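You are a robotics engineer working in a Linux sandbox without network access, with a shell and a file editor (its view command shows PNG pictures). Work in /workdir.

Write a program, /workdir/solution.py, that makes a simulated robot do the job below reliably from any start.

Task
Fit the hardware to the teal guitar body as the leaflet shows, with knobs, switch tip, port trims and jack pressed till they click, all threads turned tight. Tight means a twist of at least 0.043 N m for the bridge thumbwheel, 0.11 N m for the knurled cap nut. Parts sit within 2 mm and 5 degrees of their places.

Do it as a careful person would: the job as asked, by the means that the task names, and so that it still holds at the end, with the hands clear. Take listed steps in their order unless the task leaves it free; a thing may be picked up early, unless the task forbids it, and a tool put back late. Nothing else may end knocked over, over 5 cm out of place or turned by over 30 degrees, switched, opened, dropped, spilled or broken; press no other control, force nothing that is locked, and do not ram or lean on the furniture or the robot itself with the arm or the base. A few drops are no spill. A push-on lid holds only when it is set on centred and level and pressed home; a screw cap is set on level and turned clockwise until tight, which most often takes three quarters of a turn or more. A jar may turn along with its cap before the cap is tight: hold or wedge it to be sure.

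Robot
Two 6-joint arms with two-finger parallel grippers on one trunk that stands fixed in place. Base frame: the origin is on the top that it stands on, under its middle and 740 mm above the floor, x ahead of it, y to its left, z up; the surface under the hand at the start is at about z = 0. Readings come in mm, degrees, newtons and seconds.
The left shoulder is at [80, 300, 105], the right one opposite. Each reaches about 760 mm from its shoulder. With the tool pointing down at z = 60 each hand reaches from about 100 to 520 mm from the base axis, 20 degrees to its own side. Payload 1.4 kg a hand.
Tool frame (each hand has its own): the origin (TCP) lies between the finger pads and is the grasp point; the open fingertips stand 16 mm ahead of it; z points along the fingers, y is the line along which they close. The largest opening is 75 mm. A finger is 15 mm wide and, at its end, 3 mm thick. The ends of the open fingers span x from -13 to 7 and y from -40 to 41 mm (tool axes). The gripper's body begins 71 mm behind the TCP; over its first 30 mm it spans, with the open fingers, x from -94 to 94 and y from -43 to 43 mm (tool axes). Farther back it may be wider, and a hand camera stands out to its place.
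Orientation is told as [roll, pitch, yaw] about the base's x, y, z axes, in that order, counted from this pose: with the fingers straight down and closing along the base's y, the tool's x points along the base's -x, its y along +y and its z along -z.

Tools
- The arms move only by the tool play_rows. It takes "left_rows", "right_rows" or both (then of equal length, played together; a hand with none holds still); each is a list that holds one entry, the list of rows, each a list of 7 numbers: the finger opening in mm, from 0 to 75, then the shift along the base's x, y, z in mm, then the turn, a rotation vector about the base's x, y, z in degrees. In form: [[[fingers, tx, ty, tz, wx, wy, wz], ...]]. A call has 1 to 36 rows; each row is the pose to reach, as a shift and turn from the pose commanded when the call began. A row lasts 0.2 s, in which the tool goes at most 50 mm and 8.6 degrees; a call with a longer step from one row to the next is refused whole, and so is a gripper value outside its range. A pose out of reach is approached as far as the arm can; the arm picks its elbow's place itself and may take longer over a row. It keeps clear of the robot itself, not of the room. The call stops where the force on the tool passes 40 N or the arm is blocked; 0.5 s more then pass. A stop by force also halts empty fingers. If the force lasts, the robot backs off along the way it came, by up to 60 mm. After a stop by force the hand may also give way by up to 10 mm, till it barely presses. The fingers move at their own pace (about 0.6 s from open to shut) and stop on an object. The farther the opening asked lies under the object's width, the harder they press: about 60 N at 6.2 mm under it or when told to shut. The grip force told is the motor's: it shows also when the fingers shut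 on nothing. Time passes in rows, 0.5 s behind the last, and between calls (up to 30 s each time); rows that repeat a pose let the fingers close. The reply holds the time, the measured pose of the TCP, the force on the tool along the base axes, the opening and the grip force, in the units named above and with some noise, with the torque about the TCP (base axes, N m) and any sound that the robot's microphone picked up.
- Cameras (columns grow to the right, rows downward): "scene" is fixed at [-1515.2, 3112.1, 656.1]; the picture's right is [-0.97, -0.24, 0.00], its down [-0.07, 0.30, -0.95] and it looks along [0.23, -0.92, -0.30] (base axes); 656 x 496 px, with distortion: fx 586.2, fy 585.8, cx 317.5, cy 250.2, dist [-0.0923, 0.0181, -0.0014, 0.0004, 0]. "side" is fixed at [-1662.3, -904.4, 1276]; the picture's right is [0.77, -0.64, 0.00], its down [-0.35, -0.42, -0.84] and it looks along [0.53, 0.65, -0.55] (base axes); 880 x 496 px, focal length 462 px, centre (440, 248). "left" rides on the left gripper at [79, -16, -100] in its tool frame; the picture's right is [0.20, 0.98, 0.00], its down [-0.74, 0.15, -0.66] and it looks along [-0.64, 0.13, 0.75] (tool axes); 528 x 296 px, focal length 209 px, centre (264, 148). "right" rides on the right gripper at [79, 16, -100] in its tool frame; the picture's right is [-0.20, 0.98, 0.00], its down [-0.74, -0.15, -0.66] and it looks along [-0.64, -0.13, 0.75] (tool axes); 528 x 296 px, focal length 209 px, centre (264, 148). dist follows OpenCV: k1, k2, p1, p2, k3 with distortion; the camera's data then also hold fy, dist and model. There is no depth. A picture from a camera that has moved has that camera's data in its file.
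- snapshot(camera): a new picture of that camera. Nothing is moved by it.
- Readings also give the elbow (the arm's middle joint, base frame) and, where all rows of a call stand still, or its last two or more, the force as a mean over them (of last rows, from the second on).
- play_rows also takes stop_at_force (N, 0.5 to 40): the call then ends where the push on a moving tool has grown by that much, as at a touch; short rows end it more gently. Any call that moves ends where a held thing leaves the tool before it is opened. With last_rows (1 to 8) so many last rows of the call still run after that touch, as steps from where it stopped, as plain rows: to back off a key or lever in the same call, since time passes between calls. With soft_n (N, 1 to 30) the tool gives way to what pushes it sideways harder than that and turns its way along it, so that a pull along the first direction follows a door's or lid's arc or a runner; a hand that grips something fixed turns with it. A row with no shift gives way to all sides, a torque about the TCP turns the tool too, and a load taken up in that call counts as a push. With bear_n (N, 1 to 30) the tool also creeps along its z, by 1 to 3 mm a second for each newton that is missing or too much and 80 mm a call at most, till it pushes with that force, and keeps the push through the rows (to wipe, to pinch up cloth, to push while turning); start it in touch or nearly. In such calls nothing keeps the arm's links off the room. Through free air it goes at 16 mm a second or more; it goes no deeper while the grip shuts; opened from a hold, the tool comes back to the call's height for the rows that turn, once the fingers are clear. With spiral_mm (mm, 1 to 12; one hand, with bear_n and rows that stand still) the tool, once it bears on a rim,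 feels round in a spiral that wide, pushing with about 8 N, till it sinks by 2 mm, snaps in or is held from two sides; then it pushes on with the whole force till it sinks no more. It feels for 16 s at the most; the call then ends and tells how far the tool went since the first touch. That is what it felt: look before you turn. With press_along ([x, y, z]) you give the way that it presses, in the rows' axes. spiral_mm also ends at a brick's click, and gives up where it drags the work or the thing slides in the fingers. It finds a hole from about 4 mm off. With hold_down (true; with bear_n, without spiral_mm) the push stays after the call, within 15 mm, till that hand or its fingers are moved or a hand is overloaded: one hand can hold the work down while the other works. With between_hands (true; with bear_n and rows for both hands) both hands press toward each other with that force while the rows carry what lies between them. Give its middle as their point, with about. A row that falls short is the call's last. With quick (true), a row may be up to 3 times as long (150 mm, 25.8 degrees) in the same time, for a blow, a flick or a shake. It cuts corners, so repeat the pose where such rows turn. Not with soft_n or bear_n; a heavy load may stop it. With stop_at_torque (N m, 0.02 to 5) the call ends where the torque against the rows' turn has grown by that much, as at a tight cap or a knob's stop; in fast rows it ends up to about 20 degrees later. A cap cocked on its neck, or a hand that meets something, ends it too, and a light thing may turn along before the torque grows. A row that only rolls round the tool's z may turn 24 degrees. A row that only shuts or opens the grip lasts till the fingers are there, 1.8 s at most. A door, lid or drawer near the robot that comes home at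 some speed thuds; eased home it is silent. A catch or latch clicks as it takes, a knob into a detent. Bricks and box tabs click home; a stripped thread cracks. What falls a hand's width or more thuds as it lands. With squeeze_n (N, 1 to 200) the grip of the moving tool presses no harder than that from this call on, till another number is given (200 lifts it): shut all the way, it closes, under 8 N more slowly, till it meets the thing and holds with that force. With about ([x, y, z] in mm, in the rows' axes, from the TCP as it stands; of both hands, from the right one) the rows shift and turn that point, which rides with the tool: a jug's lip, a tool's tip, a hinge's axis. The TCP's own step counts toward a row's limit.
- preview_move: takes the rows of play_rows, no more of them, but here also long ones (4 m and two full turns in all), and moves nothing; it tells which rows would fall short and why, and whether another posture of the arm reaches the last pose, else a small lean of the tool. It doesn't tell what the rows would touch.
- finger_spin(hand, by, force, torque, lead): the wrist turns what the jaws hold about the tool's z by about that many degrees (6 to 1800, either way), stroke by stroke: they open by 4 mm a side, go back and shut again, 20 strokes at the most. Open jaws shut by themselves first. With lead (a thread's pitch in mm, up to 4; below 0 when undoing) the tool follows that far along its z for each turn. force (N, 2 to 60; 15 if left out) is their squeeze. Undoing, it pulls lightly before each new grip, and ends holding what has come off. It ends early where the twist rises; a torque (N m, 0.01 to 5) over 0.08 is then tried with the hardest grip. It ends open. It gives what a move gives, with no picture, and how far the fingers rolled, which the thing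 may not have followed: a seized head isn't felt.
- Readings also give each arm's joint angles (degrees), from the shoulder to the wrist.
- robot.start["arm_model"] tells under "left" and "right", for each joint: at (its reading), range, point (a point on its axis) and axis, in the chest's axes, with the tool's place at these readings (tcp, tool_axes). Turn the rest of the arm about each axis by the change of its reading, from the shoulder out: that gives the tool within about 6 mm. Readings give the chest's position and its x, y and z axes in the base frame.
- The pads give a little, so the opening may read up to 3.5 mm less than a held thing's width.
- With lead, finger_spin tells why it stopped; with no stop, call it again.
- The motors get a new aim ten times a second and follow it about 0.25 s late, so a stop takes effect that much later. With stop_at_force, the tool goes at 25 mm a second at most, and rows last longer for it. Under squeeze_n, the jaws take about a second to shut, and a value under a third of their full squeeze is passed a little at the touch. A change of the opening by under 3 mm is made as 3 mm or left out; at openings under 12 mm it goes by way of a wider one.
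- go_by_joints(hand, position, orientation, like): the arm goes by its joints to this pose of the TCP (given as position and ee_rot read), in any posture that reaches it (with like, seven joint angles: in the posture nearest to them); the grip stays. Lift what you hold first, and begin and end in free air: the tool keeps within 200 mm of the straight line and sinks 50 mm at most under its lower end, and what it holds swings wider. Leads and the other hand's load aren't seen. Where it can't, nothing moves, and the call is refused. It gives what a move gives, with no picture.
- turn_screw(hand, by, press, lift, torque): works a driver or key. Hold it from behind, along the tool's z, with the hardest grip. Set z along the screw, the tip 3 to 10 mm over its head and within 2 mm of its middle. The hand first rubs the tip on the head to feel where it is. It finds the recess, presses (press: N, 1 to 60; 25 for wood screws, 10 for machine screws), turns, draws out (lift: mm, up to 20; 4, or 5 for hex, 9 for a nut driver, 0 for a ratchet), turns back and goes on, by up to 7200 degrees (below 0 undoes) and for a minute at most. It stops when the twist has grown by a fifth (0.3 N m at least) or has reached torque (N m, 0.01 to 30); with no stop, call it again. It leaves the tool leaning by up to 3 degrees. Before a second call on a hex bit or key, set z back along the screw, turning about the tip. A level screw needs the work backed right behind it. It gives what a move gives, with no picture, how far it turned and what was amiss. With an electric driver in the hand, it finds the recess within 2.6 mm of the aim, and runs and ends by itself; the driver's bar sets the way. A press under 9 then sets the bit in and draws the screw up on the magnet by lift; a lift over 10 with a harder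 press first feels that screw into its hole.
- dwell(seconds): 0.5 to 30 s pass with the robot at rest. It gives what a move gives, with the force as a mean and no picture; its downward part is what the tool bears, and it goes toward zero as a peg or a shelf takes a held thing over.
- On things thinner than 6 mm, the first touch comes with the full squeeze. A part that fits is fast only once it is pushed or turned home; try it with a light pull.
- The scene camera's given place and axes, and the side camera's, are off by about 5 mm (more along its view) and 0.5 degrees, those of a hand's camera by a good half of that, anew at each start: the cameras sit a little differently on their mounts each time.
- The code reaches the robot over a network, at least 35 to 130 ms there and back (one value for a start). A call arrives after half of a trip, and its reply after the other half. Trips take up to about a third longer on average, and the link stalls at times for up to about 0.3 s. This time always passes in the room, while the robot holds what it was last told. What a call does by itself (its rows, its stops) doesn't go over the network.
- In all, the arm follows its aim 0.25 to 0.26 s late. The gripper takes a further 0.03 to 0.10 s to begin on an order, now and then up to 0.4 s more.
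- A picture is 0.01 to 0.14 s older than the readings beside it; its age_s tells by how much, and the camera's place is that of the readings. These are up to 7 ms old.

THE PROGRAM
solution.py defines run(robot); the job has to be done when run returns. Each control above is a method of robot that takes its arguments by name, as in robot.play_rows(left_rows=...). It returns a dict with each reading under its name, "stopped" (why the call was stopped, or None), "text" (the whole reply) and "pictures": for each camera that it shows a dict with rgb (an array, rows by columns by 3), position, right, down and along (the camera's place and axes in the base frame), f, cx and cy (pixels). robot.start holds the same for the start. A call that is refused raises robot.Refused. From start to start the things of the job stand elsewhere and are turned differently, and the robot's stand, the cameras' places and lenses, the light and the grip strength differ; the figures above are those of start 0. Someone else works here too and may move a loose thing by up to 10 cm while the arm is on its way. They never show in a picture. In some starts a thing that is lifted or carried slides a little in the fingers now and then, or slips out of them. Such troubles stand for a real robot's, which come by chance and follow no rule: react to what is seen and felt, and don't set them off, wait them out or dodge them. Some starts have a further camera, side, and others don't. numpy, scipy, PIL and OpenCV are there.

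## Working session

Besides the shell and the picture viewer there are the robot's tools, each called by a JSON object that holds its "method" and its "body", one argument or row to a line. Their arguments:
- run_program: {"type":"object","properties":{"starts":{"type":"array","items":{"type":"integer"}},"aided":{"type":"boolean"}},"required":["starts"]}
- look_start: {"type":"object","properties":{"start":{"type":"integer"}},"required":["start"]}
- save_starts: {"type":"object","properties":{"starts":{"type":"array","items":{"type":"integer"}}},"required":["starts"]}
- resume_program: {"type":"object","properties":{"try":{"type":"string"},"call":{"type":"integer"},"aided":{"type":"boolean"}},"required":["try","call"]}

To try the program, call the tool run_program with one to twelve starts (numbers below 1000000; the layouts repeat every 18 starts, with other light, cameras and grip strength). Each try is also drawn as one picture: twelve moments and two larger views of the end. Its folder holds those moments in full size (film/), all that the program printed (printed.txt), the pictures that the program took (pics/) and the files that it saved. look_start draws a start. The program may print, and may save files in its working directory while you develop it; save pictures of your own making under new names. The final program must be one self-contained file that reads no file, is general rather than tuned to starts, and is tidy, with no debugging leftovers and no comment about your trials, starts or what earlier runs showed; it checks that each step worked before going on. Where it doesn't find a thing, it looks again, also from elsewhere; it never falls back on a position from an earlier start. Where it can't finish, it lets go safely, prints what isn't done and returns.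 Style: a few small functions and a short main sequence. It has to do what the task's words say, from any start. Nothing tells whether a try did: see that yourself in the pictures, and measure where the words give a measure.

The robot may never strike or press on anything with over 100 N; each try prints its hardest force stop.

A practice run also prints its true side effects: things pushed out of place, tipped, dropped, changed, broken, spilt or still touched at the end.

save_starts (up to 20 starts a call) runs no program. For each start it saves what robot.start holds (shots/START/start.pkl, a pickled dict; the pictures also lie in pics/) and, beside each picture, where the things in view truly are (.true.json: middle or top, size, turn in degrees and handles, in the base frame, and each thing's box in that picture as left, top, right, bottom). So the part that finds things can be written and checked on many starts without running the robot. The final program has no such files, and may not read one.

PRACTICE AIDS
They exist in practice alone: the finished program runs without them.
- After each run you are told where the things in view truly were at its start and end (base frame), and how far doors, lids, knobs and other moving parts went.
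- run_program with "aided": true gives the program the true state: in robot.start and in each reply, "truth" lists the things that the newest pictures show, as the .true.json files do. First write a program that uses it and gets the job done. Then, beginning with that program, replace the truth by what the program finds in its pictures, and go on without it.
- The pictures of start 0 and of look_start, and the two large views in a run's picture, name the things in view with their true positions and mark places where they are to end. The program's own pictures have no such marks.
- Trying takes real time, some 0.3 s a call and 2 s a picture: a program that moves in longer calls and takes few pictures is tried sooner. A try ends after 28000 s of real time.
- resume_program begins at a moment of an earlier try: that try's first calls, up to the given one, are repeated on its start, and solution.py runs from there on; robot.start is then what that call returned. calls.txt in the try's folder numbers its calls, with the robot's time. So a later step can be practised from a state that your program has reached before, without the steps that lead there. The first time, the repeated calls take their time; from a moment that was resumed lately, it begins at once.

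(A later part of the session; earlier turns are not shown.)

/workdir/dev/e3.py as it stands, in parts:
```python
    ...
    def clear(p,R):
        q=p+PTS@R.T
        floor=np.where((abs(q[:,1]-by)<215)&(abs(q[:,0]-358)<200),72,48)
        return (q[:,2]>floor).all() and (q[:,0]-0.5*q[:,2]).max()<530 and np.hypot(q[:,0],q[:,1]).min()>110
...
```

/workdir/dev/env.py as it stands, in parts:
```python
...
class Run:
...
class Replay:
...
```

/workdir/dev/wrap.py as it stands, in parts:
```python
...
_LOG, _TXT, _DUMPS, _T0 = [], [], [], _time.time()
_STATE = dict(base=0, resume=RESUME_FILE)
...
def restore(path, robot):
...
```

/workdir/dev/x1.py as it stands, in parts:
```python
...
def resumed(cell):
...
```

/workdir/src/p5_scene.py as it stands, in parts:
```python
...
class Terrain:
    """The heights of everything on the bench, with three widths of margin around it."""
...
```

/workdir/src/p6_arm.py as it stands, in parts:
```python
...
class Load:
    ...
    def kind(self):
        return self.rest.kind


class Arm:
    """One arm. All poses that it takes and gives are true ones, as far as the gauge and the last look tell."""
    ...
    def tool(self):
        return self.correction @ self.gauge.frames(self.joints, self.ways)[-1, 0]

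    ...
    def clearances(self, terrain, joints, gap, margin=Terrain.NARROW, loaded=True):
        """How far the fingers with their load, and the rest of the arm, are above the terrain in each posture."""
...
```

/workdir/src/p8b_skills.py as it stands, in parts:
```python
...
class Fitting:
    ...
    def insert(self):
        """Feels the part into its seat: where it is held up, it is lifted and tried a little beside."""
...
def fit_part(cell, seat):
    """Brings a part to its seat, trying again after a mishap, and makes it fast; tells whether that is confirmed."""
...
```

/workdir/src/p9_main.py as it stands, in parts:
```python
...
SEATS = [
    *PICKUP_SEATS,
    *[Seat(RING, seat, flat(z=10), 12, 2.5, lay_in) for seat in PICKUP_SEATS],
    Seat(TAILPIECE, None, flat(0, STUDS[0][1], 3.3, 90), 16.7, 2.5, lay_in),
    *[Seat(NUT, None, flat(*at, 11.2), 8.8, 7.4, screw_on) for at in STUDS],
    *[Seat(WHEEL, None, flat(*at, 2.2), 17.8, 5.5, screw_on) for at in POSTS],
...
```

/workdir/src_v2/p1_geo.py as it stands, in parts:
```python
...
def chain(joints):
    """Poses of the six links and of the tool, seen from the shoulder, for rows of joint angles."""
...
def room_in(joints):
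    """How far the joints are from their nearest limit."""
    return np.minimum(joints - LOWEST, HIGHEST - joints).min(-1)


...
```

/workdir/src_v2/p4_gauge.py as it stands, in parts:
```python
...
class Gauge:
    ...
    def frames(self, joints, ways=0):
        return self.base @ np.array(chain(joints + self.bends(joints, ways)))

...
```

```bash
cd /workdir; cat src/p3_vision.py; cat dev/env.py dev/lg.py dev/v.py dev/z.py dev/tr.py dev/ed.py
```

```text
# ------------------------------------------------------------------------------------ pictures

BENCH_HUE, TEAL_HUE = np.array([0.22, -0.19]), np.array([-0.48, -0.04])


def log_colour(rgb):
    """Log brightness, redness and blueness."""
    red, green, blue = np.moveaxis(np.log(np.maximum(rgb, 0) + 6), -1, 0)
    return np.stack([(red + green) / 2, red - green, blue - green], -1)


def sample(image, pixels):
    pixels = (pixels - 0.5).astype(np.float32)
    return cv2.remap(image, pixels[..., 0], pixels[..., 1], cv2.INTER_LINEAR, borderMode=cv2.BORDER_REPLICATE)


def hull_of(pixels):
    return cv2.convexHull(pixels.astype(np.float32))[:, 0]


def within(polygon, pixels, margin):
    """Which pixels lie within margin of a convex polygon."""
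    sides = np.roll(polygon, -1, 0) - polygon
    out = np.c_[sides[:, 1], -sides[:, 0]] / np.maximum(norm(sides), 1e-9)[:, None]
    return (pixels @ out.T - (polygon * out).sum(1) < margin).all(1)


def paint(image, pixels, value, margin=0):
    """Fills the convex hull of pixels, and a margin around it."""
    hull = ((hull_of(pixels.clip(-9000, 9000)) - 0.5) * 8).astype(np.int32)
    cv2.fillConvexPoly(image, hull, value, shift=3)
    if margin:
        cv2.polylines(image, [hull], True, value, 2 * margin - 1, shift=3)


def clearness(inside, outside, tones):
    """From 0 to 1: how well a step in log colour passes for an edge of a tone."""
    contrast = inside - outside
    signed = (contrast * TONES[(outside[..., 1] < -0.2).astype(int), tones]).sum(-1)
    signed = np.where(tones == ANY, 0.7 * norm(contrast * (1, 1.5, 1.2)), signed)
    signed = np.where(tones == GOLD, np.maximum(signed, contrast @ GLARE), signed)
    return np.tanh(np.maximum(signed - 0.02, 0) / 0.14)


class View:
    """A picture with its camera's pose in the world; hidden marks the pixels to leave out.

    Its methods take models: lists of (shape, pose) pairs, the upper ones first.
    """

    def __init__(self, picture, camera):
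        self.camera = camera
        self.f, self.centre = picture['f'], np.array([picture['cx'], picture['cy']])
        rgb = picture['rgb']
        if picture.get('dist') is not None:
            lens, even = (np.array([[self.f, 0, picture['cx']], [0, fy, picture['cy']], [0, 0, 1]])
                          for fy in (picture.get('fy', self.f), self.f))
            rgb = cv2.undistort(rgb, lens, np.array(picture['dist'], float), None, even)
        self.rgb = cv2.GaussianBlur(rgb.astype(np.float32), (0, 0), 0.5)
        self.size = np.array(rgb.shape[1::-1])
        self.hidden = np.zeros(rgb.shape[:2], np.uint8)
        self.colour, self.cast = log_colour(self.rgb), np.zeros(3)

    def balance(self, cast):
        """Takes out exposure and colour cast, by the bench top and the guitar's lacquer; gives the cast."""
        pixels = grid(np.arange(4, self.size[0], 6), np.arange(4, self.size[1], 6))
        ground = self.on_level(pixels, 20)[:, :2]
        near = (norm(ground - self.camera[:2, 3]) < 400) & (ground[:, 0] > 0) & (ground[:, 0] < 580)
        colours = self.at(self.colour, pixels[near & self.shows(pixels)])
        off = np.vstack([colours - (0, *BENCH_HUE), colours - (0, *TEAL_HUE)])
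        for width in (0.2, 0.14, 0.1, 0.07):
            alike = off[norm(off[:, 1:] - cast[1:]) < width]
            if len(alike) > 60:
                cast = np.median(alike, 0)
        self.colour, self.cast = self.colour - np.float32(cast), cast
        return cast

    def project(self, points):
        local = carry(inv(self.camera), points)
        return self.centre + self.f * local[..., :2] / np.maximum(local[..., 2:], 5)

    def depth(self, points):
        return carry(inv(self.camera), points)[..., 2]

    def on_level(self, pixels, z):
        """The points at height z that pixels show."""
        rays = raised_to((pixels - self.centre) / self.f, 1) @ self.camera[:3, :3].T
        return self.camera[:3, 3] + rays * (z - self.camera[2, 3]) / np.minimum(rays[..., 2:], -1e-3)

    def at(self, image, pixels):
        column, row = np.moveaxis(np.clip(pixels, 0, self.size - 1).astype(int), -1, 0)
        return image[row, column]

    def shows(self, pixels, border=3):
        return ((pixels > border) & (pixels < self.size - border)).all(-1) & (self.at(self.hidden, pixels) == 0)

    def shadow(self, model, margin):
        """The pixels that the solids of a model cover."""
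        mask = np.zeros_like(self.hidden)
        for shape, T in model:
            for points in (carry(T, piece.points) for piece in shape if piece.solid):
                if self.depth(points).max() > 5:
                    paint(mask, self.project(points), 1, margin)
        return mask

    def behind(self, model, margin=2):
        """A copy of this view that leaves out what a model covers."""
        other = copy.copy(self)
        other.hidden = self.hidden | self.shadow(model, margin)
        return other

    def bare(self):
        """The pixels that show the bench top: those that look like the bench around them."""
        colour = cv2.GaussianBlur(self.colour, (0, 0), 0.6)
        off = colour - np.float32((0, *BENCH_HUE))
        bare = (norm(off[..., 1:]) < 0.09) & (off[..., 0] < 0.3) & (off[..., 0] > -1) & (self.hidden == 0)
        for width in (61, 41, 25):
            weight = cv2.erode(bare.astype(np.float32), None)[..., None] + 1e-4
            around = cv2.blur(off * weight, (width, width)) / cv2.blur(weight, (width, width))[..., None]
            around *= cv2.blur(weight, (width, width))[..., None] > 0.02
            odd = off - around
            bare = ((norm(odd[..., 1:] * (1, 0.8)) < 0.075) & (odd[..., 0] < 0.2) & (odd[..., 0] > -0.4)
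                    & (norm(off[..., 1:]) < 0.16) & (self.hidden == 0))
        return bare

    def teal(self):
        return norm(self.colour[..., 1:] - TEAL_HUE) < 0.25

    def edges(self, model, spacing=1.6):
        """Points along the visible edges of a model: places, pixels, outward normals and tones."""
        found, nearer = [np.zeros((0, 8))], []
        for shape, T in model:
            eye = carry(inv(T), self.camera[:3, 3])
            for piece in sorted(shape, key=lambda p: (abs(eye[2] - p.points[:, 2].mean()), p.solid)):
                points = carry(T, piece.points)
                if not (piece.solid or eye[2] > piece.points[0, 2]) or self.depth(points).min() < 10:
                    continue
                pixels = self.project(points)
                order = cv2.convexHull(pixels.astype(np.float32), returnPoints=False).ravel()
                box = pixels.min(0), pixels.max(0)
                if len(order) < 3 or (box[0] > self.size).any() or (box[1] < 0).any():
                    continue
                if piece.tone is not None:
                    rows = self.along(points[order], pixels[order], spacing, piece.tone)
                    for hull, least, most in nearer:
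                        if (least < box[1]).all() and (most > box[0]).all():
                            rows = rows[~within(hull, rows[:, 3:5], 1.0)]
                    found.append(rows)
                if piece.solid:
                    nearer.append((pixels[order], *box))
        rows = np.vstack(found)
        rows = rows[self.shows(rows[:, 3:5])]
        return rows[:, :3], rows[:, 3:5], rows[:, 5:7], rows[:, 7].astype(int)

    def along(self, points, pixels, spacing, tone):
        sides = np.roll(pixels, -1, 0) - pixels
        ends = np.r_[0, np.cumsum(norm(sides))]
        at = np.linspace(0, ends[-1], int(np.clip(ends[-1] / spacing, 4, 300)), endpoint=False)
        side = np.searchsorted(ends, at, 'right').clip(1, len(sides)) - 1
        length = np.maximum(norm(sides)[side], 1e-9)[:, None]
        places = points[side] + (np.roll(points, -1, 0) - points)[side] * (at - ends[side])[:, None] / length
        return np.c_[places, self.project(places), sides[side, ::-1] * (1, -1) / length, np.full(len(at), tone)]

    def nearest_edges(self, pixels, normals, tones, reach):
        """For each edge point, how far along its normal the picture's edge lies, and how clear it is."""
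        steps = np.arange(-reach - 2, reach + 2.1, 0.5)
        line = pixels[:, None] + steps[:, None] * normals[:, None]
        aside = 0.6 * normals[:, None, ::-1] * (1, -1)
        profile = (sample(self.rgb, line + aside) + sample(self.rgb, line - aside)) / 2
        slope = norm(profile[:, 5:-3] - profile[:, 3:-5])
        colour = log_colour(profile) - self.cast
        clear = clearness(colour[:, 2:-6], colour[:, 6:-2], tones[:, None])[:, 1:-1]
        before, peak, after = slope[:, :-2], slope[:, 1:-1], slope[:, 2:]
        score = clear * (peak >= np.maximum(before, after)) * np.exp(-0.5 * (steps[5:-5] / reach) ** 2)
        best = np.arange(len(pixels)), score.argmax(1)
        between = 0.25 * (before - after)[best] / np.minimum((before - 2 * peak + after)[best], -1e-6)
        return steps[5:-5][best[1]] + between.clip(-0.3, 0.3), clear[best] * (score[best] > 0)


def moved(move, model):
    return [(shape, move @ T) for shape, T in model]


@dataclass
class Match:
    """move brings a model to where a picture shows it; support is the share of its edges found.

    certainty is the inverse covariance of the camera's pose against the model, in the camera's axes.
    """
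    move: np.ndarray
    support: float = 0.0
    count: int = 0
    certainty: np.ndarray = None


def fit(view, model, frame, spread, reaches=(4, 2.5, 1.5, 1.5), start=np.eye(4)):
    """Fits a model to a picture by its edges, beginning with the move start.

    spread tells how far it may lie off, as shifts along and turns about the axes of frame.
    """
    state, prior = np.r_[twist(inv(frame) @ start @ frame), 0], np.diag(1 / np.r_[spread, 0.15] ** 2)
    for reach in reaches:
        now = frame @ pose(state[:3], state[3:6])
        places, pixels, normals, tones = view.edges(moved(now @ inv(frame), model))
        if len(places) < 8:
            return Match(np.eye(4))
        offsets, clear = view.nearest_edges(pixels, normals, tones, reach)
        local = carry(inv(view.camera), places)
        pull = np.c_[normals, -(normals * local[:, :2]).sum(1) / local[:, 2]] * view.f / local[:, 2:]
        pull = pull @ view.camera[:3, :3].T
        slopes = np.c_[pull @ frame[:3, :3], np.radians(np.cross(places - now[:3, 3], pull) @ frame[:3, :3]),
                       np.ones(len(pull))]
        change = np.zeros(7)
        for width in (reach / 2, reach / 3, reach / 4, reach / 4):
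            misses = offsets - state[6] - slopes @ change
            weights = 3 * clear / (1 + (misses / width) ** 2) ** 2
            hold = slopes.T @ (slopes * weights[:, None])
            change += np.linalg.solve(hold + prior, slopes.T @ (weights * misses) - prior @ (state + change))
        state += change
    certainty = hold[:6, :6] - np.outer(hold[6, :6], hold[6, :6]) / (hold[6, 6] + prior[6, 6])
    lever = adjoint(inv(pose(now[:3, 3] - frame[:3, 3]) @ frame) @ view.camera)
    return Match(frame @ pose(state[:3], state[3:6]) @ inv(frame), np.mean(clear * (abs(misses) < 0.8)), len(places),
                 lever.T @ certainty @ lever)


def slide(view, model, pivot, reach):
    """Slides a model over the picture by up to reach pixels; gives the level move that fits best."""
    _, pixels, normals, tones = view.edges(model, spacing=2.5)
    if len(pixels) < 8:
        return np.eye(4)
    pick = slice(None, None, len(pixels) // 120 + 1)
    shifts = grid(*[np.linspace(-reach, reach, min(2 * reach + 1, 31))] * 2)
    at, out = pixels[pick] + shifts[:, None], 1.1 * normals[pick]
    clear = clearness(sample(view.colour, at - out), sample(view.colour, at + out), tones[pick])
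    scores = (clear * view.shows(at)).mean(1) * (1 - 0.1 * (norm(shifts) / reach) ** 2)
    pixel = np.median(pixels, 0)
    return pose(view.on_level(pixel + shifts[scores.argmax()], pivot[2]) - view.on_level(pixel, pivot[2]))
"""offline environment: execs the sources with the dev wrapper"""
import sys,glob,pickle,os,time
sys.path.insert(0,'/workdir/dev')
for _f in sorted(glob.glob('/workdir/src/p*.py')): exec(compile(open(_f).read(),_f,'exec'))
RESUME_FILE,RESUME_CALL=None,0
exec(compile(open('/workdir/dev/wrap.py').read(),'/workdir/dev/wrap.py','exec'))
from util import mont
import builtins
np.set_printoptions(precision=2,suppress=True,linewidth=220)
KINDS={k.name:k for k in list(globals().values()) if isinstance(k,Kind)}
TXT=_TXT
def rundir(run): return sorted(glob.glob(f'/workdir/runs/{run}*' if '_' not in run else f'/workdir/runs/{run}'))[0]
class Run:
    def __init__(s,run):
        s.dir=rundir(run); s.base,s.log,s.dumps=pickle.load(open(s.dir+'/log.pkl','rb'))
    def reply(s,call): return s.log[call-s.base][2]
    def picture(s,call,cam=None):
        r=s.reply(call); cam=cam or list(r['pictures'])[0]; p=dict(r['pictures'][cam])
        if not hasattr(s,'files'):
            fs=sorted(glob.glob(f'{s.dir}/pics/*_left.png')+glob.glob(f'{s.dir}/pics/*_right.png'),key=lambda f:int(os.path.basename(f).split('_')[0]))
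            s.files=dict(zip([i+s.base for i,l in enumerate(s.log) if l[0]=='snapshot'][::-1],fs[::-1]))
        f=[s.files.get(call,f'{s.dir}/pics/000_{cam}.png')]
        p['rgb']=np.ascontiguousarray(cv2.imread(f[0])[:,:,::-1]); return p
    def dump(s,call): return [d for d in s.dumps if d['call']==call][-1]
    def view(s,d):
        v=View(s.picture(d['call']),d['camera']).behind([(hand_shape(d['gap']),d['tool'])],2); v.balance(np.array([4.75,0,0])); return v
    def model(s,d):
        m=[(KINDS[n].shape if lv is None else sunk(KINDS[n].shape,lv),T) for n,T,_,lv in sorted(d['things'],key=lambda t:t[0]=='guitar body' or -t[1][2,3]-KINDS[t[0]].height)]
        return ([(KINDS[d['load'][0]].shape,d['tool']@d['load'][1])] if d['load'] else [])+m
    def cell(s,call=None):
        f=sorted(glob.glob(s.dir+'/ck*.pkl'))[-1] if call is None else f'{s.dir}/ck{call:04d}.pkl'
        return restore(f,None)
class Fake:
    """ideal kinematic robot; pictures from a given run's start"""
    class Refused(Exception): pass
    def __init__(s,start): s.start=start; s.r=dict(start)
    def play_rows(s,**k):
        for h in SHOULDERS:
            if h+'_rows' in k:
                T0=read_pose(s.r,h); last=T0; assert len(k[h+'_rows'][0])<=36
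                for row in k[h+'_rows'][0]:
                    T=stepped(T0,np.array(row[1:])); d=step_to(last,T); last=T
                    assert norm(d[:3])<50 and norm(d[3:])<8.6,d
                s.r=dict(s.r); s.r[h+'_position']=T[:3,3]; s.r[h+'_ee_rot']=Rotation.from_matrix((T@inv(DOWN))[:3,:3]).as_euler('xyz',degrees=True); s.r[h+'_finger_gap']=row[0]
        s.r['stopped']=None; return s.r
    def snapshot(s,camera): return s.start
class Replay:
    class Refused(Exception): pass
    def __init__(s,R,at=None):
        s.R=R; s.i=R.base if at is None else at
        s.start=dict(R.reply(s.i)); s.start['pictures']={c:R.picture(s.i,c) for c in s.start['pictures'] if c in SHOULDERS}
        _STATE['base']=s.i; _LOG[:]=[None]
    def __getattr__(s,name):
        def call(**k):
            s.i+=1; _LOG.append(None)
            if s.i-s.R.base>=len(s.R.log): raise EOFError
            n,kk,r=s.R.log[s.i-s.R.base]; assert n==name,(s.i,n,name)
            r=dict(r); r['pictures']={c:s.R.picture(s.i,c) for c in r['pictures']}; return r
        return call
def overlay(view,model,centre=None,half=40,size=300,scale=1,gamma=1):
    im=(255*(np.clip(view.rgb,0,255)/255)**gamma).astype(np.uint8)
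    if centre is None: x0,y0,x1,y1=0,0,im.shape[1],im.shape[0]
    else:
        c=view.project(np.array(centre,float)); hp=max(int(half*view.f/max(view.depth(centre),30)),6); scale=size/(2*hp)
        x0,y0=int(c[0])-hp,int(c[1])-hp;x1,y1=x0+2*hp,y0+2*hp
    M=np.array([[scale,0,-(x0-0.5)*scale-0.5],[0,scale,-(y0-0.5)*scale-0.5]])
    out=cv2.warpAffine(im,M,(int(round((x1-x0)*scale)),int(round((y1-y0)*scale))),flags=cv2.INTER_CUBIC)
    if model:
        P,px,N,t=view.edges(model,spacing=max(5/scale,0.8))
        for (u,v),tt in zip(px,t): cv2.circle(out,(int((u-x0)*scale*8-4),int((v-y0)*scale*8-4)),5,[(255,0,255),(255,0,0),(0,255,0),(0,128,255),(255,255,0),(0,255,255)][tt],-1,cv2.LINE_AA,3)
    return out
SHORT={'open black pickup':'black pickup','covered silver pickup':'silver pickup','pickup ring':'pickup ring','gold bridge':'bridge','silver tailpiece':'tailpiece','control panel':'control panel','black knob':'knob','bridge thumbwheel':'thumbwheel','knurled cap nut':'cap nut','amber switch tip':'switch tip','jack socket':'jack','large port trim':'large port trim','small port trim':'small port trim','teal guitar body':'guitar body','peg board':'peg board'}
def truth_of(R,upto=10**9):
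    out=[]
    for i,(n,k,r) in enumerate(R.log[:upto]):
        for t in r.get('truth') or []:
            if t['name'] in SHORT and 'centre' in t and not any(u['k']==SHORT[t['name']] and norm(np.subtract(u['centre'],t['centre']))<6 for u in out): out.append(dict(t,k=SHORT[t['name']]))
    return out
def reprocess(R,upto=10**9,each=None):
    rp=Replay(R); cell=Cell(rp); TXT.clear()
    for i,(n,k,r) in enumerate(R.log[:upto]):
        if n=='play_rows':
            for a in cell.arms:
                if a.name+'_rows' in k:
                    T0=a.reading
                    for row in k[a.name+'_rows'][0][:-2]: a.went_by(solve_joints(inv(a.gauge.shoulder)@stepped(T0,np.array(row[1:]))))
                    a.take(r)
        if n=='snapshot':
            a=[a for a in cell.arms if a.name==k['camera']][0]; rp.i=i-1; _LOG[:]=[None]*i
            v,seen=cell.look(a)
            if each: each(i,cell,a,v)
    return cell
def compare(cell,truth):
    P=[];Q=[];out=[]
    def mid(t): return carry(t.pose,(8,-10.5,0) if t.kind is BODY else (0,0,t.kind.height/2))[:2]
    for t in cell.scene.things:
        c=[u for u in truth if u['k']==t.kind.name and norm(mid(t)-u['centre'][:2])<45]
        if c: u=min(c,key=lambda u:norm(mid(t)-u['centre'][:2])); P.append(mid(t));Q.append(u['centre'][:2]);out.append(u)
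        else: print('   FALSE',t.kind.name,mid(t))
    print('   missing',[(u['k'],u['centre'][:2]) for u in truth if not any(u is o for o in out)])
    P,Q=np.array(P),np.array(Q); A=cv2.estimateAffinePartial2D(P,Q,method=cv2.LMEDS)[0]; s=np.hypot(A[0,0],A[0,1]); e=norm(P@A[:,:2].T+A[:,2]-Q)
    print('   found',len(P),'of',len(truth),'shift',(Q-P).mean(0),'scale %.4f yaw %.2f'%(s,np.degrees(np.arctan2(A[1,0],A[0,0]))),'err med %.1f max %.1f'%(np.median(e),e.max()),out[e.argmax()]['k'])
__all__=[k for k in globals() if not k.startswith("__")]
import sys,glob,re
d=sorted(glob.glob(f'/workdir/runs/{sys.argv[1]}'))[0]; a=int(sys.argv[2]) if len(sys.argv)>2 else -1; b=int(sys.argv[3]) if len(sys.argv)>3 else 10**9
skip=sys.argv[4].split(',') if len(sys.argv)>4 else ['cand','sight','fingers','look','unmatched']
for l in open(d+'/log.txt'):
    l=re.sub(r'(\| )?head pan, tilt: \[.*?\]( \|)?|; the commanded pose.*','',l); w=l.split()
    if w[1:]==['TEXT','play_rows']: continue
    if w and w[0].isdigit():
        if not a<=int(w[0])<=b or (len(w)>1 and w[1] in skip): continue
    print(l.rstrip()[:260])
"""v.py RUN calls [half] [size] [gamma] -> tmp/v.png ; crops round the load or the last mounted thing; prints the truth near"""
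import sys; sys.path.insert(0,'/workdir/dev')
from env import *
R=Run(sys.argv[1]); half=float(sys.argv[3]) if len(sys.argv)>3 else 55; size=int(sys.argv[4]) if len(sys.argv)>4 else 400; both=len(sys.argv)>5
ims=[]
for c in map(int,sys.argv[2].split(',')):
    d=R.dump(c); v=R.view(d); m=R.model(d)
    name,T=(d['load'][0],d['tool']@d['load'][1]) if d['load'] else [(t[0],t[1]) for t in d['things']][-1]
    ctr=carry(T,(0,0,KINDS[name].height/2))
    if half==0: ims+=[overlay(v,m,scale=size/528)]
    else: ims+=[overlay(v,None,ctr,half,size)]*both+[overlay(v,m,ctr,half,size)]
    tr=[(t['centre'],t['yaw'],t['tilt']) for t in R.reply(c).get('truth',[]) if SHORT.get(t['name'])==name and norm(np.subtract(t['centre'],ctr))<30]
    print(c,name,ctr,tr)
cols=max(1,1600//ims[0].shape[1]); ims+=[ims[0]*0]*(-len(ims)%min(cols,len(ims)))
cv2.imwrite('/workdir/tmp/v.png',np.vstack([np.hstack(ims[k:k+cols]) for k in range(0,len(ims),cols)])[:,:,::-1])
"""z.py size item... ; item = RUN:call:kind(load|name prefix):half[:dx,dy,dz][:o]"""
import sys; sys.path.insert(0,'/workdir/dev')
from env import *
size=int(sys.argv[1]); ims=[]; Rs={}
for it in sys.argv[2:]:
    w=it.split(':'); R=Rs.setdefault(w[0],None) or Run(w[0]); Rs[w[0]]=R
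    d=min(R.dumps,key=lambda d:abs(d['call']-int(w[1]))); v=R.view(d); v.rgb=R.picture(d['call'])['rgb'].astype(np.float32)
    if w[2]!='load' and not any(w[2] in t[0] for t in d['things']): print('no',it); continue
    name,T=(d['load'][0],d['tool']@d['load'][1]) if w[2]=='load' else min([(t[0],t[1]) for t in d['things'] if w[2] in t[0]],key=lambda t:norm(t[1][:3,3]-d['tool'][:3,3]))
    off=np.array(eval(w[4]),float) if len(w)>4 and w[4] else (0,0,KINDS[name].height/2)
    ims.append(overlay(v,R.model(d) if len(w)>5 else None,carry(T,off),float(w[3]),size,gamma=0.8))
cols=1600//size; ims+=[ims[0]*0]*(-len(ims)%min(cols,len(ims)))
cv2.imwrite('/workdir/tmp/v.png',np.vstack([np.hstack(ims[k:k+cols]) for k in range(0,len(ims),cols)])[:,:,::-1])
"""tr.py RUN [call] : true poses on the body (body frame) at a call, from the latest truth of each"""
import sys; sys.path.insert(0,'/workdir/dev')
from env import *
def onbody(R,call=10**9):
    body=None; seen={}
    for i,(n,k,r) in enumerate(R.log[:call-R.base+1]):
        tr=r.get('truth') or []
        for t in tr:
            if t['name']=='teal guitar body': body=t
        if body is None: continue
        TB=flat(*body['centre'][:2],38,body['yaw']+90)@flat(-6,10.7)
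        for t in tr:
            if t['name'] in SHORT and t is not body and 'centre' in t and any(u is body for u in tr):
                p=carry(inv(TB),t['centre'])
                if abs(p[0])<175 and abs(p[1])<190 and -12<p[2]<30:
                    key=[k for k in seen if k[0]==SHORT[t['name']] and norm(np.subtract(k[1:],p[:2]))<12]
                    seen[key[0] if key else (SHORT[t['name']],*p[:2])]=(i+R.base,p,t['yaw']-body['yaw'],t['tilt'])
    return body,seen
if __name__=='__main__':
    R=Run(sys.argv[1]); body,seen=onbody(R,int(sys.argv[2]) if len(sys.argv)>2 else 10**9)
    print(body['centre'],body['yaw'])
    for k,(c,p,y,t) in seen.items(): print('%5d %-16s'%(c,k[0]),p.round(1),y%360,t)
def sub(path, old, new, count=1):
    path='/workdir/src/'+path if not path.startswith('/') else path
    s=open(path).read(); assert s.count(old)>=1,(path,old); open(path,'w').write(s.replace(old,new,count))
def between(path, a, b, new):
    path='/workdir/src/'+path
    s=open(path).read(); i=s.index(a); j=s.index(b,i) if b else len(s); open(path,'w').write(s[:i]+new+s[j:])
```

```bash
cd /workdir; cat > dev/st.py <<'E'
"""st.py RUNPREFIX: stats of tries, probes, inspects, strokes"""
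import sys,glob,re,collections
import numpy as np
ds=sorted(glob.glob(f'/workdir/runs/{sys.argv[1]}_start*'),key=lambda d:int(d.split('start')[-1]))
what=sys.argv[2:] or ['try']
nums=lambda s:[float(x) for x in re.findall(r'-?\d+\.?\d*',s)]
tries=collections.defaultdict(list); probes=collections.defaultdict(list); insp=collections.defaultdict(list)
for d in ds:
    s=d.split('start')[-1]
    for l in open(d+'/log.txt'):
        m=re.match(r'(\d+) (TRY|PROBE|INSPECT) ([a-z ]+?) (-?\d.*)',l)
        if not m: continue
        c,tag,k,v=m[1],m[2],m[3],nums(m[4])
        if tag=='TRY':
            if v[0]==0: tries[k].append([s,c,1])
            else: tries[k][-1][2]=int(v[0])+1
        if tag=='PROBE': probes[k].append(v[0])
        if tag=='INSPECT': insp[k].append((s,c,v[0],v[1],v[2]))
if 'try' in what:
    for k in tries: print('%-16s'%k,' '.join(str(n) if n<4 else f'{n}(s{s}:{c})' for s,c,n in tries[k]))
if 'probe' in what:
    for k in probes: print('%-16s'%k,' '.join('%.1f'%n for n in probes[k]))
if 'insp' in what:
    for k in insp: print('%-16s'%k,' '.join('%.2f/%.1f'%(a,h)+('' if a>0.3 and h<2 else f'(s{s}:{c})') for s,c,a,n,h in insp[k]))
E
python3 dev/st.py 016 try probe insp; for d in runs/016_*; do echo $d $(grep END $d/log.txt) $(grep -c . $d/calls.txt) $(tail -1 $d/calls.txt | cut -c1-60); done
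```

```text
black pickup     1 1 6(s2:117) 4(s3:116) 1 2 1 1 4(s9:111) 7(s13:123) 4(s17:120)
silver pickup    2 1 1 1 3 1 1 1 1 2 1
pickup ring      1 1 1 1 1 1 1 1 1 1 1 1 1 1 1 1 1 1 1 1 1 1
tailpiece        14(s0:312) 3 13(s1:284) 2 3 2 4(s5:236) 2 2 5(s9:335) 2 2
cap nut          1 1 3 1 1 1 7(s3:432) 1 1 1 1 1 1 1 1 1 1 1 1 1 1 1 1 1
thumbwheel       1 1 1 1 2 1 1 1 1 1 2 1 1 1 1 1 1 1 1 1 1 1 1
bridge           1 1 1 1 1 2 1 1 1 1 1 1
control panel    1 1 1 1 1 1 1 2 1 1 1
switch tip       1 1 1 1 7(s4:960) 1 1 1 9(s9:1013) 1 1
knob             1 2 1 1 1 1 2 2 1 1 2 2 1 1 1 1 1 1 1 2 1 1 1 1 2 14(s7:839) 1 1 1 2 1 1 1 1 4(s13:1038) 4(s13:1113) 2 1 1 1 1 1
jack             2 1 1 1 2 1 2 6(s13:1283) 1
large port trim  1 1 2 1 1 1 1 1 1 1 1 1
small port trim  1 1 2 1 2 2 1 1 1 1 1 1 1 2 1 1 1 1 3 1 1 1 1 1
black pickup     0.5 -1.0 0.2 0.5 0.4 0.2 0.7 0.4 0.6 0.5 0.7 0.6 0.0 0.5 0.6 0.3 0.3 0.4 0.6
silver pickup    -1.6 -1.3 -1.1 -1.2 -1.0 1.2 3.5 0.1 -0.8 -1.1 -1.5 -0.8 -0.6
pickup ring      0.8 0.2 1.3 0.2 1.1 -0.0 1.0 -0.1 1.1 0.0 0.7 1.1 0.3 1.2 0.6 1.0 1.8 0.6 1.6 0.2 1.1 -0.1
tailpiece        -0.9 -0.2 -0.3 -0.0 1.0 -1.6 -0.2 -2.4 -1.4 -1.4 -1.2 -1.6 -1.4 -1.5 -1.4 -1.4 -1.4 -1.2 -0.9 0.1 1.4 -2.2 1.0 0.5 0.6 -1.3 -0.0 -1.3 -1.5 0.9 -0.6 -1.1
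cap nut          -2.6 -1.3 -2.4 -1.9 -0.8 -0.1 -1.4 -0.5 -0.2 -0.1 0.1 -4.0 -1.8 -0.3 -0.8 -1.9 0.0 -2.3 -2.9 -1.1 -1.4 -1.8 0.6 0.9 -1.4 -4.0 -0.6
thumbwheel       -0.3 -0.3 -0.9 -0.7 -1.4 0.2 -1.3 1.1 -0.7 0.5 -1.8 -0.8 -1.5 -1.9 0.0 -0.3 -0.5 -0.1 0.2 -0.5 0.3 -0.4 0.1
bridge           -0.6 -0.6 -0.2 -0.2 0.3 2.4 2.1 0.1 -0.4 0.3 0.7 0.3 0.2
control panel    -1.4 -1.2 -0.6 -2.2 -1.9 -1.1 -1.9 -6.3 -5.2 -2.2 -1.3 -1.2
switch tip       0.5 -0.1 0.2 0.6 1.0 -0.2 0.1 -0.6 -3.8 0.0 0.3 0.2 0.0 0.8 -0.2 -1.9 -1.5 -0.4
knob             -0.1 -0.3 -1.1 0.6 -1.2 0.6 -0.3 0.5 -1.1 -0.7 -0.6 -0.1 -2.1 -1.7 -1.9 -1.0 -1.5 0.1 -0.4 0.8 -0.8 0.1 0.1 -1.3 0.1 1.1 0.7 0.0 1.5 -3.6 -1.1 -2.3 -1.7 -0.2 -0.5 -2.1 -0.7 -1.0 0.2 0.4 0.2 -0.4 0.2 0.1 -0.1 -0.5 -0.0 -1.0 -1.8 -1.9
jack             0.8 1.7 1.3 0.8 1.6 3.5 2.5 4.8 2.7 0.1 0.8
large port trim  -1.6 -0.6 -1.0 -1.6 -0.3 -0.5 0.3 -0.5 -1.3 1.3 0.1 -2.3
small port trim  -0.7 -2.7 -0.8 -2.1 0.8 0.2 -0.1 -0.8 -1.6 -1.2 -0.8 -0.9 -1.5 -1.9 -0.8 0.2 -0.2 -1.9 1.7 0.0 -0.8 -1.0 -1.0 -0.7
black pickup     0.91/2.0 0.90/0.9 0.85/0.7 0.89/1.1 0.82/2.0(s4:121) 0.87/2.2(s6:123) 0.90/1.8 0.90/1.4 0.91/1.8 0.80/1.2 0.81/0.4
silver pickup    0.92/-0.3 0.90/0.3 0.91/0.1 0.90/-0.1 0.92/1.6 0.92/1.6 0.91/1.4 0.92/0.4 0.93/0.7 0.93/0.7 0.93/0.2
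pickup ring      0.82/0.1 0.76/-0.9 0.78/-0.1 0.72/0.2 0.78/0.1 0.70/0.0 0.80/0.1 0.74/-1.0 0.93/-0.3 0.69/0.1 0.73/-0.0 0.80/0.4 0.68/-0.6 0.83/0.6 0.86/0.1 0.63/-0.9 0.73/0.3 0.72/-0.7 0.80/0.2 0.72/-0.3 0.92/0.3 0.72/-0.5
tailpiece        0.71/0.0 0.80/-0.2 0.49/2.1(s2:397) 0.63/1.0 0.86/-0.4 0.78/0.9 0.78/0.6 0.80/0.7 0.76/2.9(s9:420) 0.19/1.8(s13:436) 0.78/0.2
cap nut          0.73/-0.0 0.83/1.4 0.88/0.5 0.82/0.9 0.75/2.3(s2:534) 0.85/1.7 0.82/0.1 0.82/0.8 0.90/0.6 0.87/0.7 0.84/1.2 0.91/0.9 0.83/0.3 0.88/1.0 0.92/-0.1 0.86/0.4 0.82/0.4 0.88/0.5 0.79/1.1 0.84/1.6 0.84/1.3 0.86/1.1 0.86/1.1 0.90/1.0
thumbwheel       0.70/0.6 0.74/1.0 0.64/0.8 0.66/1.1 0.62/0.2 0.69/0.2 0.68/0.5 0.77/-0.2 0.72/0.4 0.66/0.4 0.69/0.6 0.74/0.1 0.73/0.2 0.73/0.4 0.70/0.6 0.78/0.1 0.71/0.1 0.60/0.2 0.63/0.4 0.67/0.3 0.68/0.1 0.67/0.9 0.72/0.6
bridge           0.78/0.2 0.77/1.1 0.70/3.1(s2:884) 0.68/0.9 0.80/0.4 0.63/0.0 0.69/2.2(s6:736) 0.65/-0.3 0.61/0.8 0.67/1.8 0.62/0.4 0.65/2.3(s17:860)
control panel    0.47/0.0 0.87/0.6 0.69/0.6 0.79/0.5 0.24/-0.2(s4:904) 0.85/0.6 0.84/-0.2 0.88/-0.0 0.76/0.3 0.74/0.2 0.83/0.2
switch tip       0.85/2.0 0.93/3.1(s1:1145) 0.94/3.2(s2:980) 0.88/0.3 0.83/2.9(s4:1041) 0.85/3.8(s5:948) 0.75/1.3 0.83/0.8 0.12/0.8(s9:1239) 0.84/2.6(s13:1004) 0.88/2.7(s17:937)
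knob             0.87/2.0(s0:1220) 1.00/1.5 1.00/0.8 0.94/1.3 1.00/0.9 1.00/1.2 0.94/0.9 0.91/2.2(s2:1030) 0.99/2.1(s2:1077) 0.99/2.4(s2:1123) 0.99/1.3 0.96/1.7 1.00/1.4 1.00/0.9 0.93/1.4 0.97/1.3 0.97/1.2 1.00/1.2 0.95/1.4 0.99/1.1 0.92/1.2 0.95/1.2 1.00/1.3 0.97/1.2 1.00/0.9 0.98/1.4 0.97/1.2 0.96/1.3 0.86/0.8 0.98/1.3 0.96/1.9 1.00/1.7 1.00/0.5 0.95/1.6 0.96/1.4 0.99/1.6 0.99/1.4 0.99/1.5 1.00/1.5 1.00/1.1 1.00/0.4
jack             0.90/0.8 0.86/-0.1 0.81/1.5
large port trim  0.85/-0.2 0.84/-0.7 0.61/-1.6 0.89/-0.6 0.86/-0.5 0.82/-0.1 0.84/-0.1 0.83/0.0 0.92/-0.2 0.89/-0.4 0.76/-0.8 0.91/-0.4
small port trim  0.72/-0.5 0.86/-0.9 0.73/-0.9 0.88/-0.5 0.72/-0.3 0.62/-1.9 0.87/0.2 0.87/-0.1 0.84/-0.6 0.88/-0.5 0.82/-0.3 0.86/-0.6 0.82/0.1 0.86/-1.4 0.86/0.0 0.78/-0.3 0.95/0.7 0.96/-0.7 0.90/-0.2 0.87/0.1 0.90/-0.8 0.86/-0.2 0.90/-0.2 0.90/-0.2
runs/016_start0 1777 END real 2496 cpu 113 1777 1777 2544.3 s play_rows
runs/016_start1 1593 END real 2319 cpu 84 1593 1593 2240.6 s play_rows
runs/016_start13 1625 END real 2252 cpu 94 1625 1625 2246.1 s play_rows
runs/016_start17 1342 END real 2101 cpu 91 1342 1342 2075.1 s play_rows
runs/016_start2 1490 END real 2111 cpu 96 1490 1490 2149.0 s play_rows
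runs/016_start3 1476 END real 2151 cpu 91 1476 1476 2092.4 s play_rows
runs/016_start4 1587 END real 2181 cpu 118 1587 1587 2237.6 s play_rows
runs/016_start5 1465 END real 2118 cpu 100 1465 1465 2182.6 s play_rows
runs/016_start6 1026 END real 1610 cpu 112 1026 1026 1628.5 s play_rows
runs/016_start7 1300 END real 1876 cpu 109 1300 1300 1889.8 s play_rows
runs/016_start8 1436 END real 2059 cpu 95 1436 1436 2128.6 s play_rows
runs/016_start9 1693 END real 2408 cpu 98 1693 1693 2407.7 s play_rows
```

```bash
cd /workdir; for s in 0 1 2 3 4 5 6 7 8 9 13 17; do echo "== $s"; grep -E "PRINT" runs/016_start$s/log.txt | cut -c1-70 | awk '{c=$1; $1="";$2=""; if ($0==p) {n++} else {if (p!="") printf "%s%s%s;", pc, p, (n>1?" x"n:""); p=$0; pc=c; n=1}} END {print pc p (n>1?" x"n:"")}'; done; python3 dev/lg.py 016_start3 1190 1290 cand,sight,fingers,look,unmatched,push,load,focus,line
```

```text
== 0
529  tailpiece: the tailpiece did not go in;1220  knob: no free way was found x3;1310  knob: the fingers did not close well on the knob;1460  FAILED no knob was found
== 1
1015  bridge: the bridge was moved
== 2
397  unconfirmed tailpiece;678  thumbwheel: a pose is out of reach;695  thumbwheel: the thumbwheel is gone;713  thumbwheel: a pose is out of reach;835  thumbwheel: no free way was found x8;842  FAILED a pose is out of reach;884  unconfirmed bridge;1183  jack: the right arm was stopped: stopped in row 16 (right h
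== 3
168  silver pickup: the silver pickup is gone;1262  jack: no free way was found;1264  unconfirmed jack
== 4
121  unconfirmed black pickup;260  pickup ring: a pose is out of reach;819  bridge: the bridge was moved;904  unconfirmed control panel;915  switch tip: a pose is out of reach;1250  jack: no free way was found x8;1401  FAILED the jack could not be fitted
== 5
75  FAILED the black pickup is out of reach;83  silver pickup: no free way was found;181  tailpiece: a pose is out of reach;453  cap nut: a move was refused: row 1 steps farther than a row;774  bridge: the bridge is gone;888  switch tip: a pose is out of reach;1121  unconfirmed knob;1194  jack: the left arm was stopped: stopped in row 5 (left hand;1232  jack: no free way was found x2;1292  unconfirmed jack
== 6
123  unconfirmed black pickup;697  bridge: the bridge was moved;736  unconfirmed bridge;736  FAILED the control panel is out of reach;768  jack: the fingers did not close well on the jack x5;827  jack: no free way was found x3;830  FAILED the jack could not be fitted
== 7
107  FAILED the silver pickup is out of reach;146  FAILED the tailpiece is out of reach;707  knob: no free way was found;1050  knob: the knob did not go in;1060  knob: no free way was found x6;1065  FAILED a pose is out of reach;1065  knob: no free way was found;1065  FAILED a pose is out of reach;1083  jack: no free way was found x8;1090  FAILED a pose is out of reach
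== 8
783  bridge: the bridge is gone;1240  jack: no free way was found;1242  unconfirmed jack
== 9
420  unconfirmed tailpiece;1239  unconfirmed switch tip;1483  jack: no free way was found;1485  unconfirmed jack
== 13
436  unconfirmed tailpiece;1249  jack: the jack is gone;1366  jack: no free way was found;1368  unconfirmed jack;1401  large port trim: the right arm was stopped: stopped in row
== 17
82  black pickup: the black pickup is not where it was;85  black pickup: the black pickup is gone;300  tailpiece: the left arm was stopped: stopped in row 5 (left;818  bridge: the bridge was moved;860  unconfirmed bridge;1163  jack: no free way was found;1165  unconfirmed jack
1190 at grasp [0.33 -0.72 0.31 0.06 0.06 -0.08]
1191 gripped 17.9 19 [0.90 -0.40 1.60]
1195 locate control panel 0.71 244 [-0.04 -0.32 -0.00 0.00 0.00 -0.10]
1198 locate control panel 0.82 236 [-0.03 0.01 -0.00 -0.00 0.00 0.06]
1200 locate control panel 0.78 241 [-0.01 -0.06 -0.00 -0.00 0.00 -0.00]
1205 locate control panel 0.82 242 [0.02 0.15 -0.00 -0.00 -0.00 -0.02]
1205 PROBE knob -1.90 [0.36 0.42 -0.83] [-4.07 2.39 10.5 -0.09 0.05 0.18] [2.90 2.10 10.6]
1209 locate control panel 0.79 234 [-0.03 -0.08 -0.00 -0.00 0.00 0.03]
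1211 locate control panel 0.76 239 [-0.03 -0.11 -0.00 -0.00 0.00 0.01]
1218 TEXT play_rows heard: snap
1219 locate control panel 0.80 244 [-0.03 0.08 -0.00 -0.00 -0.00 0.06]
1219 TRY knob 0 [0.00 0.00] [0.39 0.06 0.10 -0.04 -0.37 -0.18] 12.3 [2.90 1.60 13.3]
1223 INSPECT knob 0.93 56 1.41 [0.29 0.15 0.85 2.81 -1.88 0.00]
1223 locate knob 0.95 57 [0.36 0.13 -0.00 0.00 -0.00 -0.01]
1223 CHECKPOINT knob real 1835 cpu 74
1223 PLAN jack right 112.5 True 39.0 41.5 [217.8 -665.4]
1230 at grasp [0.35 -0.05 -0.99 0.14 -0.13 -0.06]
1231 gripped 20.4 22 [-2.20 1.20 -0.10]
1243 PROBE jack 0.84 [0.14 -0.05 -0.99] [-3.68 -4.16 21.8 -0.90 0.17 0.39] [-0.20 -0.10 2.80]
1259 TRY jack 0 [0.00 0.00] [-0.18 -0.26 6.09 -0.42 -0.02 0.22] 21.0 [-1.20 4.10 5.30]
1262 TAP jack right 0.00
1262 PRINT jack: no free way was found
1264 PRINT unconfirmed jack
1264 CHECKPOINT jack real 1889 cpu 79
1264 PLAN large port trim left 122.2 False 28.0 28.0 [571.2 12.6]
1274 at grasp [0.63 0.07 0.52 0.14 -0.01 -0.03]
1275 gripped 37.1 39 [-1.00 0.40 0.30]
1284 put down [383.5 0.45 -0.87] 0.39 [0.30 -1.20 6.70]
1286 PLAN large port trim right 1.32 True 0.00 0.00 [383.5 0.45]
```

```bash
cd /workdir; cat >> dev/env.py <<'E'
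def replay_from(run,ck,hook=None):
    """restores a checkpoint and replays the logged replies through resumed()-like code"""
    R=Run(run); rp=Replay(R,ck); cell=restore(f'{R.dir}/ck{ck:04d}.pkl',rp); _STATE['base']=ck; _LOG[:]=[None]
    return R,rp,cell
__all__=[k for k in globals() if not k.startswith("__")]
E
cat > dev/t23.py <<'E'
import sys; sys.path.insert(0,'/workdir/dev')
from env import *
import env
R,rp,cell=replay_from(sys.argv[1],int(sys.argv[2]))
old=Arm.path_to
def path_to(self,terrain,goal,margin=25):
    try: return old(self,terrain,goal,margin)
    except Trouble:
        print('call',rp.i,self.name,'from',self.joints,'to',goal,'room',room_in(self.joints),room_in(goal),self.tool[:3,3],self.gauge.frames(goal)[-1,0][:3,3])
        along = np.linspace(0, 1, 80)[:, None]
        for lift in (0, 5, 10, 16, 24, 35, 50):
            share = along if lift == 0 else along ** 2 * (3 - 2 * along)
            path = self.joints + share * (goal - self.joints)
            path[:, 1:2] -= lift * np.minimum(1.2 * np.sin(np.pi * along), 1)
            f,p=self.clearances(terrain, path, max(self.gap, self.opening), Terrain.WIDE); clear=np.minimum(f,p)
            needed = np.minimum(margin, np.minimum(clear[0] + 150 * along, clear[-1] + 150 * (1 - along)) - 4)[:, 0]
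            k=np.argmin(clear-needed); print(lift,'ends',clear[[0,-1]],'worst',k,f[k],p[k],needed[k],'room',room_in(path[1:]).min(),chain(path[k])[-1][0][:3,3]+self.gauge.shoulder[:3,3])
        raise SystemExit
Arm.path_to=path_to
for seat in SEATS:
    if seat in cell.fitted or seat.host and seat.host not in cell.fitted: continue
    if len(sys.argv)>3 and sys.argv[3] not in seat.kind.name: continue
    fit_part(cell,seat)
E
python3 dev/t23.py 016_start3 1223; ls runs/016_start0/ck* runs/016_start2/ck* runs/016_start4/ck* runs/016_start5/ck* runs/016_start7/ck* | sed 's/runs.016_//; s/.pkl//' | tr '\n' ' '
```

```text
call 1262 right from [ 65.93   3.12 130.02  77.88 -32.64  43.03] to [  9.8  -17.84 124.5   77.42   0.17 -76.83] room 10.115387910673434 10.579584749351554 [ 215.48 -220.15   86.02] [ 219.73 -227.22  105.56]
0 ends [23.45 43.  ] worst 35 30.4420472821988 2.2087925453224955 25.0 room 10.121263820023785 [ 175.39 -258.3    83.6 ]
5 ends [23.45 43.  ] worst 38 40.23204740056113 3.1895401963496965 25.0 room 10.115609163469031 [ 175.3  -255.96   91.76]
10 ends [23.45 43.  ] worst 38 50.29828236489146 5.9357195356429315 25.0 room 10.115609163469031 [ 175.91 -255.46  100.26]
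16 ends [23.45 43.  ] worst 39 62.36954739050762 7.942581081145136 25.0 room 10.115609163469031 [ 175.24 -254.48  110.64]
24 ends [23.45 43.  ] worst 40 78.541402734931 10.628683760152967 25.0 room 10.115609163469031 [ 173.33 -254.47  124.63]
35 ends [23.45 43.  ] worst 38 100.52938552796093 11.886189278543071 25.0 room 10.115609163469031 [ 170.38 -260.01  142.04]
50 ends [23.45 43.  ] worst 36 152.34224731158554 7.8324633387422296 25.0 room 10.115609163469031 [ 162.94 -270.18  163.38]
start0/ck0088 start0/ck0126 start0/ck0189 start0/ck0234 start0/ck0273 start0/ck0615 start0/ck0740 start0/ck0866 start0/ck0951 start0/ck1041 start0/ck1085 start0/ck1132 start0/ck1173 start0/ck1220 start0/ck1296 start0/ck1350 start0/ck1460 start0/ck1556 start0/ck1621 start0/ck1684 start0/ck1768 start2/ck0082 start2/ck0208 start2/ck0247 start2/ck0285 start2/ck0344 start2/ck0397 start2/ck0534 start2/ck0661 start2/ck0825 start2/ck0842 start2/ck0884 start2/ck0934 start2/ck0980 start2/ck1030 start2/ck1077 start2/ck1123 start2/ck1171 start2/ck1274 start2/ck1342 start2/ck1407 start2/ck1485 start4/ck0076 start4/ck0121 start4/ck0178 start4/ck0243 start4/ck0313 start4/ck0383 start4/ck0514 start4/ck0635 start4/ck0729 start4/ck0817 start4/ck0859 start4/ck0904 start4/ck1041 start4/ck1087 start4/ck1133 start4/ck1178 start4/ck1218 start4/ck1401 start4/ck1460 start4/ck1522 start4/ck1581 start5/ck0075 start5/ck0134 start5/ck0177 start5/ck0295 start5/ck0437 start5/ck0583 start5/ck0674 start5/ck0772 start5/ck0835 start5/ck0876 start5/ck0948 start5/ck0998 start5/ck1038 start5/ck1121 start5/ck1163 start5/ck1292 start5/ck1346 start5/ck1405 start5/ck1459 start7/ck0071 start7/ck0107 start7/ck0146 start7/ck0275 start7/ck0395 start7/ck0485 start7/ck0573 start7/ck0617 start7/ck0666 start7/ck0707 start7/ck0751 start7/ck0798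 start7/ck1065 start7/ck1090 start7/ck1151 start7/ck1215 start7/ck1295 
```

```bash
cd /workdir; for a in "0 1220" "2 825" "4 1218" "5 75 silver" "7 707" ; do set -- $a; echo "== $a"; python3 dev/t23.py 016_start$1 $2 $3 2>&1 | tail -8 | cut -c1-220 | sed -n '1p;2p;5p;8p'; done
```

```text
== 0 1220
call 1220 left from [-47.01  22.23  84.28  76.03  -2.15  47.25] to [  2.6   -9.76 124.73  67.78  -1.26   8.26] room 11.969899244971444 20.21734216823225 [260.65  22.32  97.41] [234.46 298.17  76.94]
0 ends [21.18 43.  ] worst 5 22.503256746527654 100.61928615653989 25.0 room 12.074297256658284 [265.86  50.7  100.9 ]
16 ends [21.18 43.  ] worst 78 45.033011460236764 15.573557355203349 25.0 room 11.973830270888186 [228.32 297.57  80.36]
50 ends [21.18 43.  ] worst 78 49.296001951469265 16.823213861297916 25.0 room 11.973830270888186 [228.96 297.6   84.57]
== 2 825
call 835 left from [-30.4   11.11  93.23  76.64 -12.11 -13.7 ] to [-72.99  18.85  95.43  64.18  -2.    73.16] room 11.360658930866691 23.821594103412153 [289.39 142.29 122.72] [126.38 -41.86  64.5 ]
0 ends [65.78 43.  ] worst 78 43.82900679296347 -631.4047171130749 25.0 room 11.518392287481191 [118.47 -44.08  70.57]
16 ends [65.78 43.  ] worst 78 47.12151218062928 -628.644766554009 25.0 room 11.366598257706045 [115.95 -46.15  74.18]
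50 ends [65.78 43.  ] worst 78 55.74559690624051 -620.5837527672284 25.0 room 11.366598257706045 [116.17 -46.86  83.46]
== 4 1218
call 1250 left from [-80.14 -25.21 139.99  48.14  36.29  62.21] to [-62.65  -9.34 136.91  78.    34.07 -50.75] room 35.007710236640605 9.995841679260806 [154.46 110.84  64.7 ] [207.46 266.66  98.43]
0 ends [44.11 30.1 ] worst 30 1.396872753404594 -72.53617732694347 25.0 room 9.995841679260806 [180.22 192.    66.8 ]
16 ends [44.11 30.1 ] worst 33 42.363446095874025 -61.511526839434396 25.0 room 9.995841679260806 [181.81 185.88 100.72]
50 ends [44.11 30.1 ] worst 36 115.76204202645485 -45.15246899979928 25.0 room 9.995841679260806 [179.41 213.4  166.78]
== 5 75 silver
call 83 right from [ 74.    -6.29 119.38  51.64  17.09  61.62] to [ 59.28  59.23  18.66  83.16 -19.13 -53.83] room 36.35683532179052 -3.343809484223012 [119.2  -44.89  75.12] [340.24 129.34  98.53]
0 ends [43.54 27.35] worst 78 28.945613380685316 104.28382392321447 25.0 room -3.3438094842230157 [344.64 142.65 113.32]
16 ends [43.54 27.35] worst 79 27.35442626449003 101.57957260530793 23.35442626449003 room -3.3438094842230157 [347.81 143.24 112.11]
50 ends [43.54 27.35] worst 79 27.354426264490115 101.57957260530804 23.354426264490115 room -3.3438094842230157 [347.81 143.24 112.11]
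== 7 707
  File "/workdir/dev/t23.py", line 23, in <module>
    fit_part(cell,seat)
    plan = fetch(cell, seat, host, lost)
env.Trouble: the silver pickup is out of reach
```

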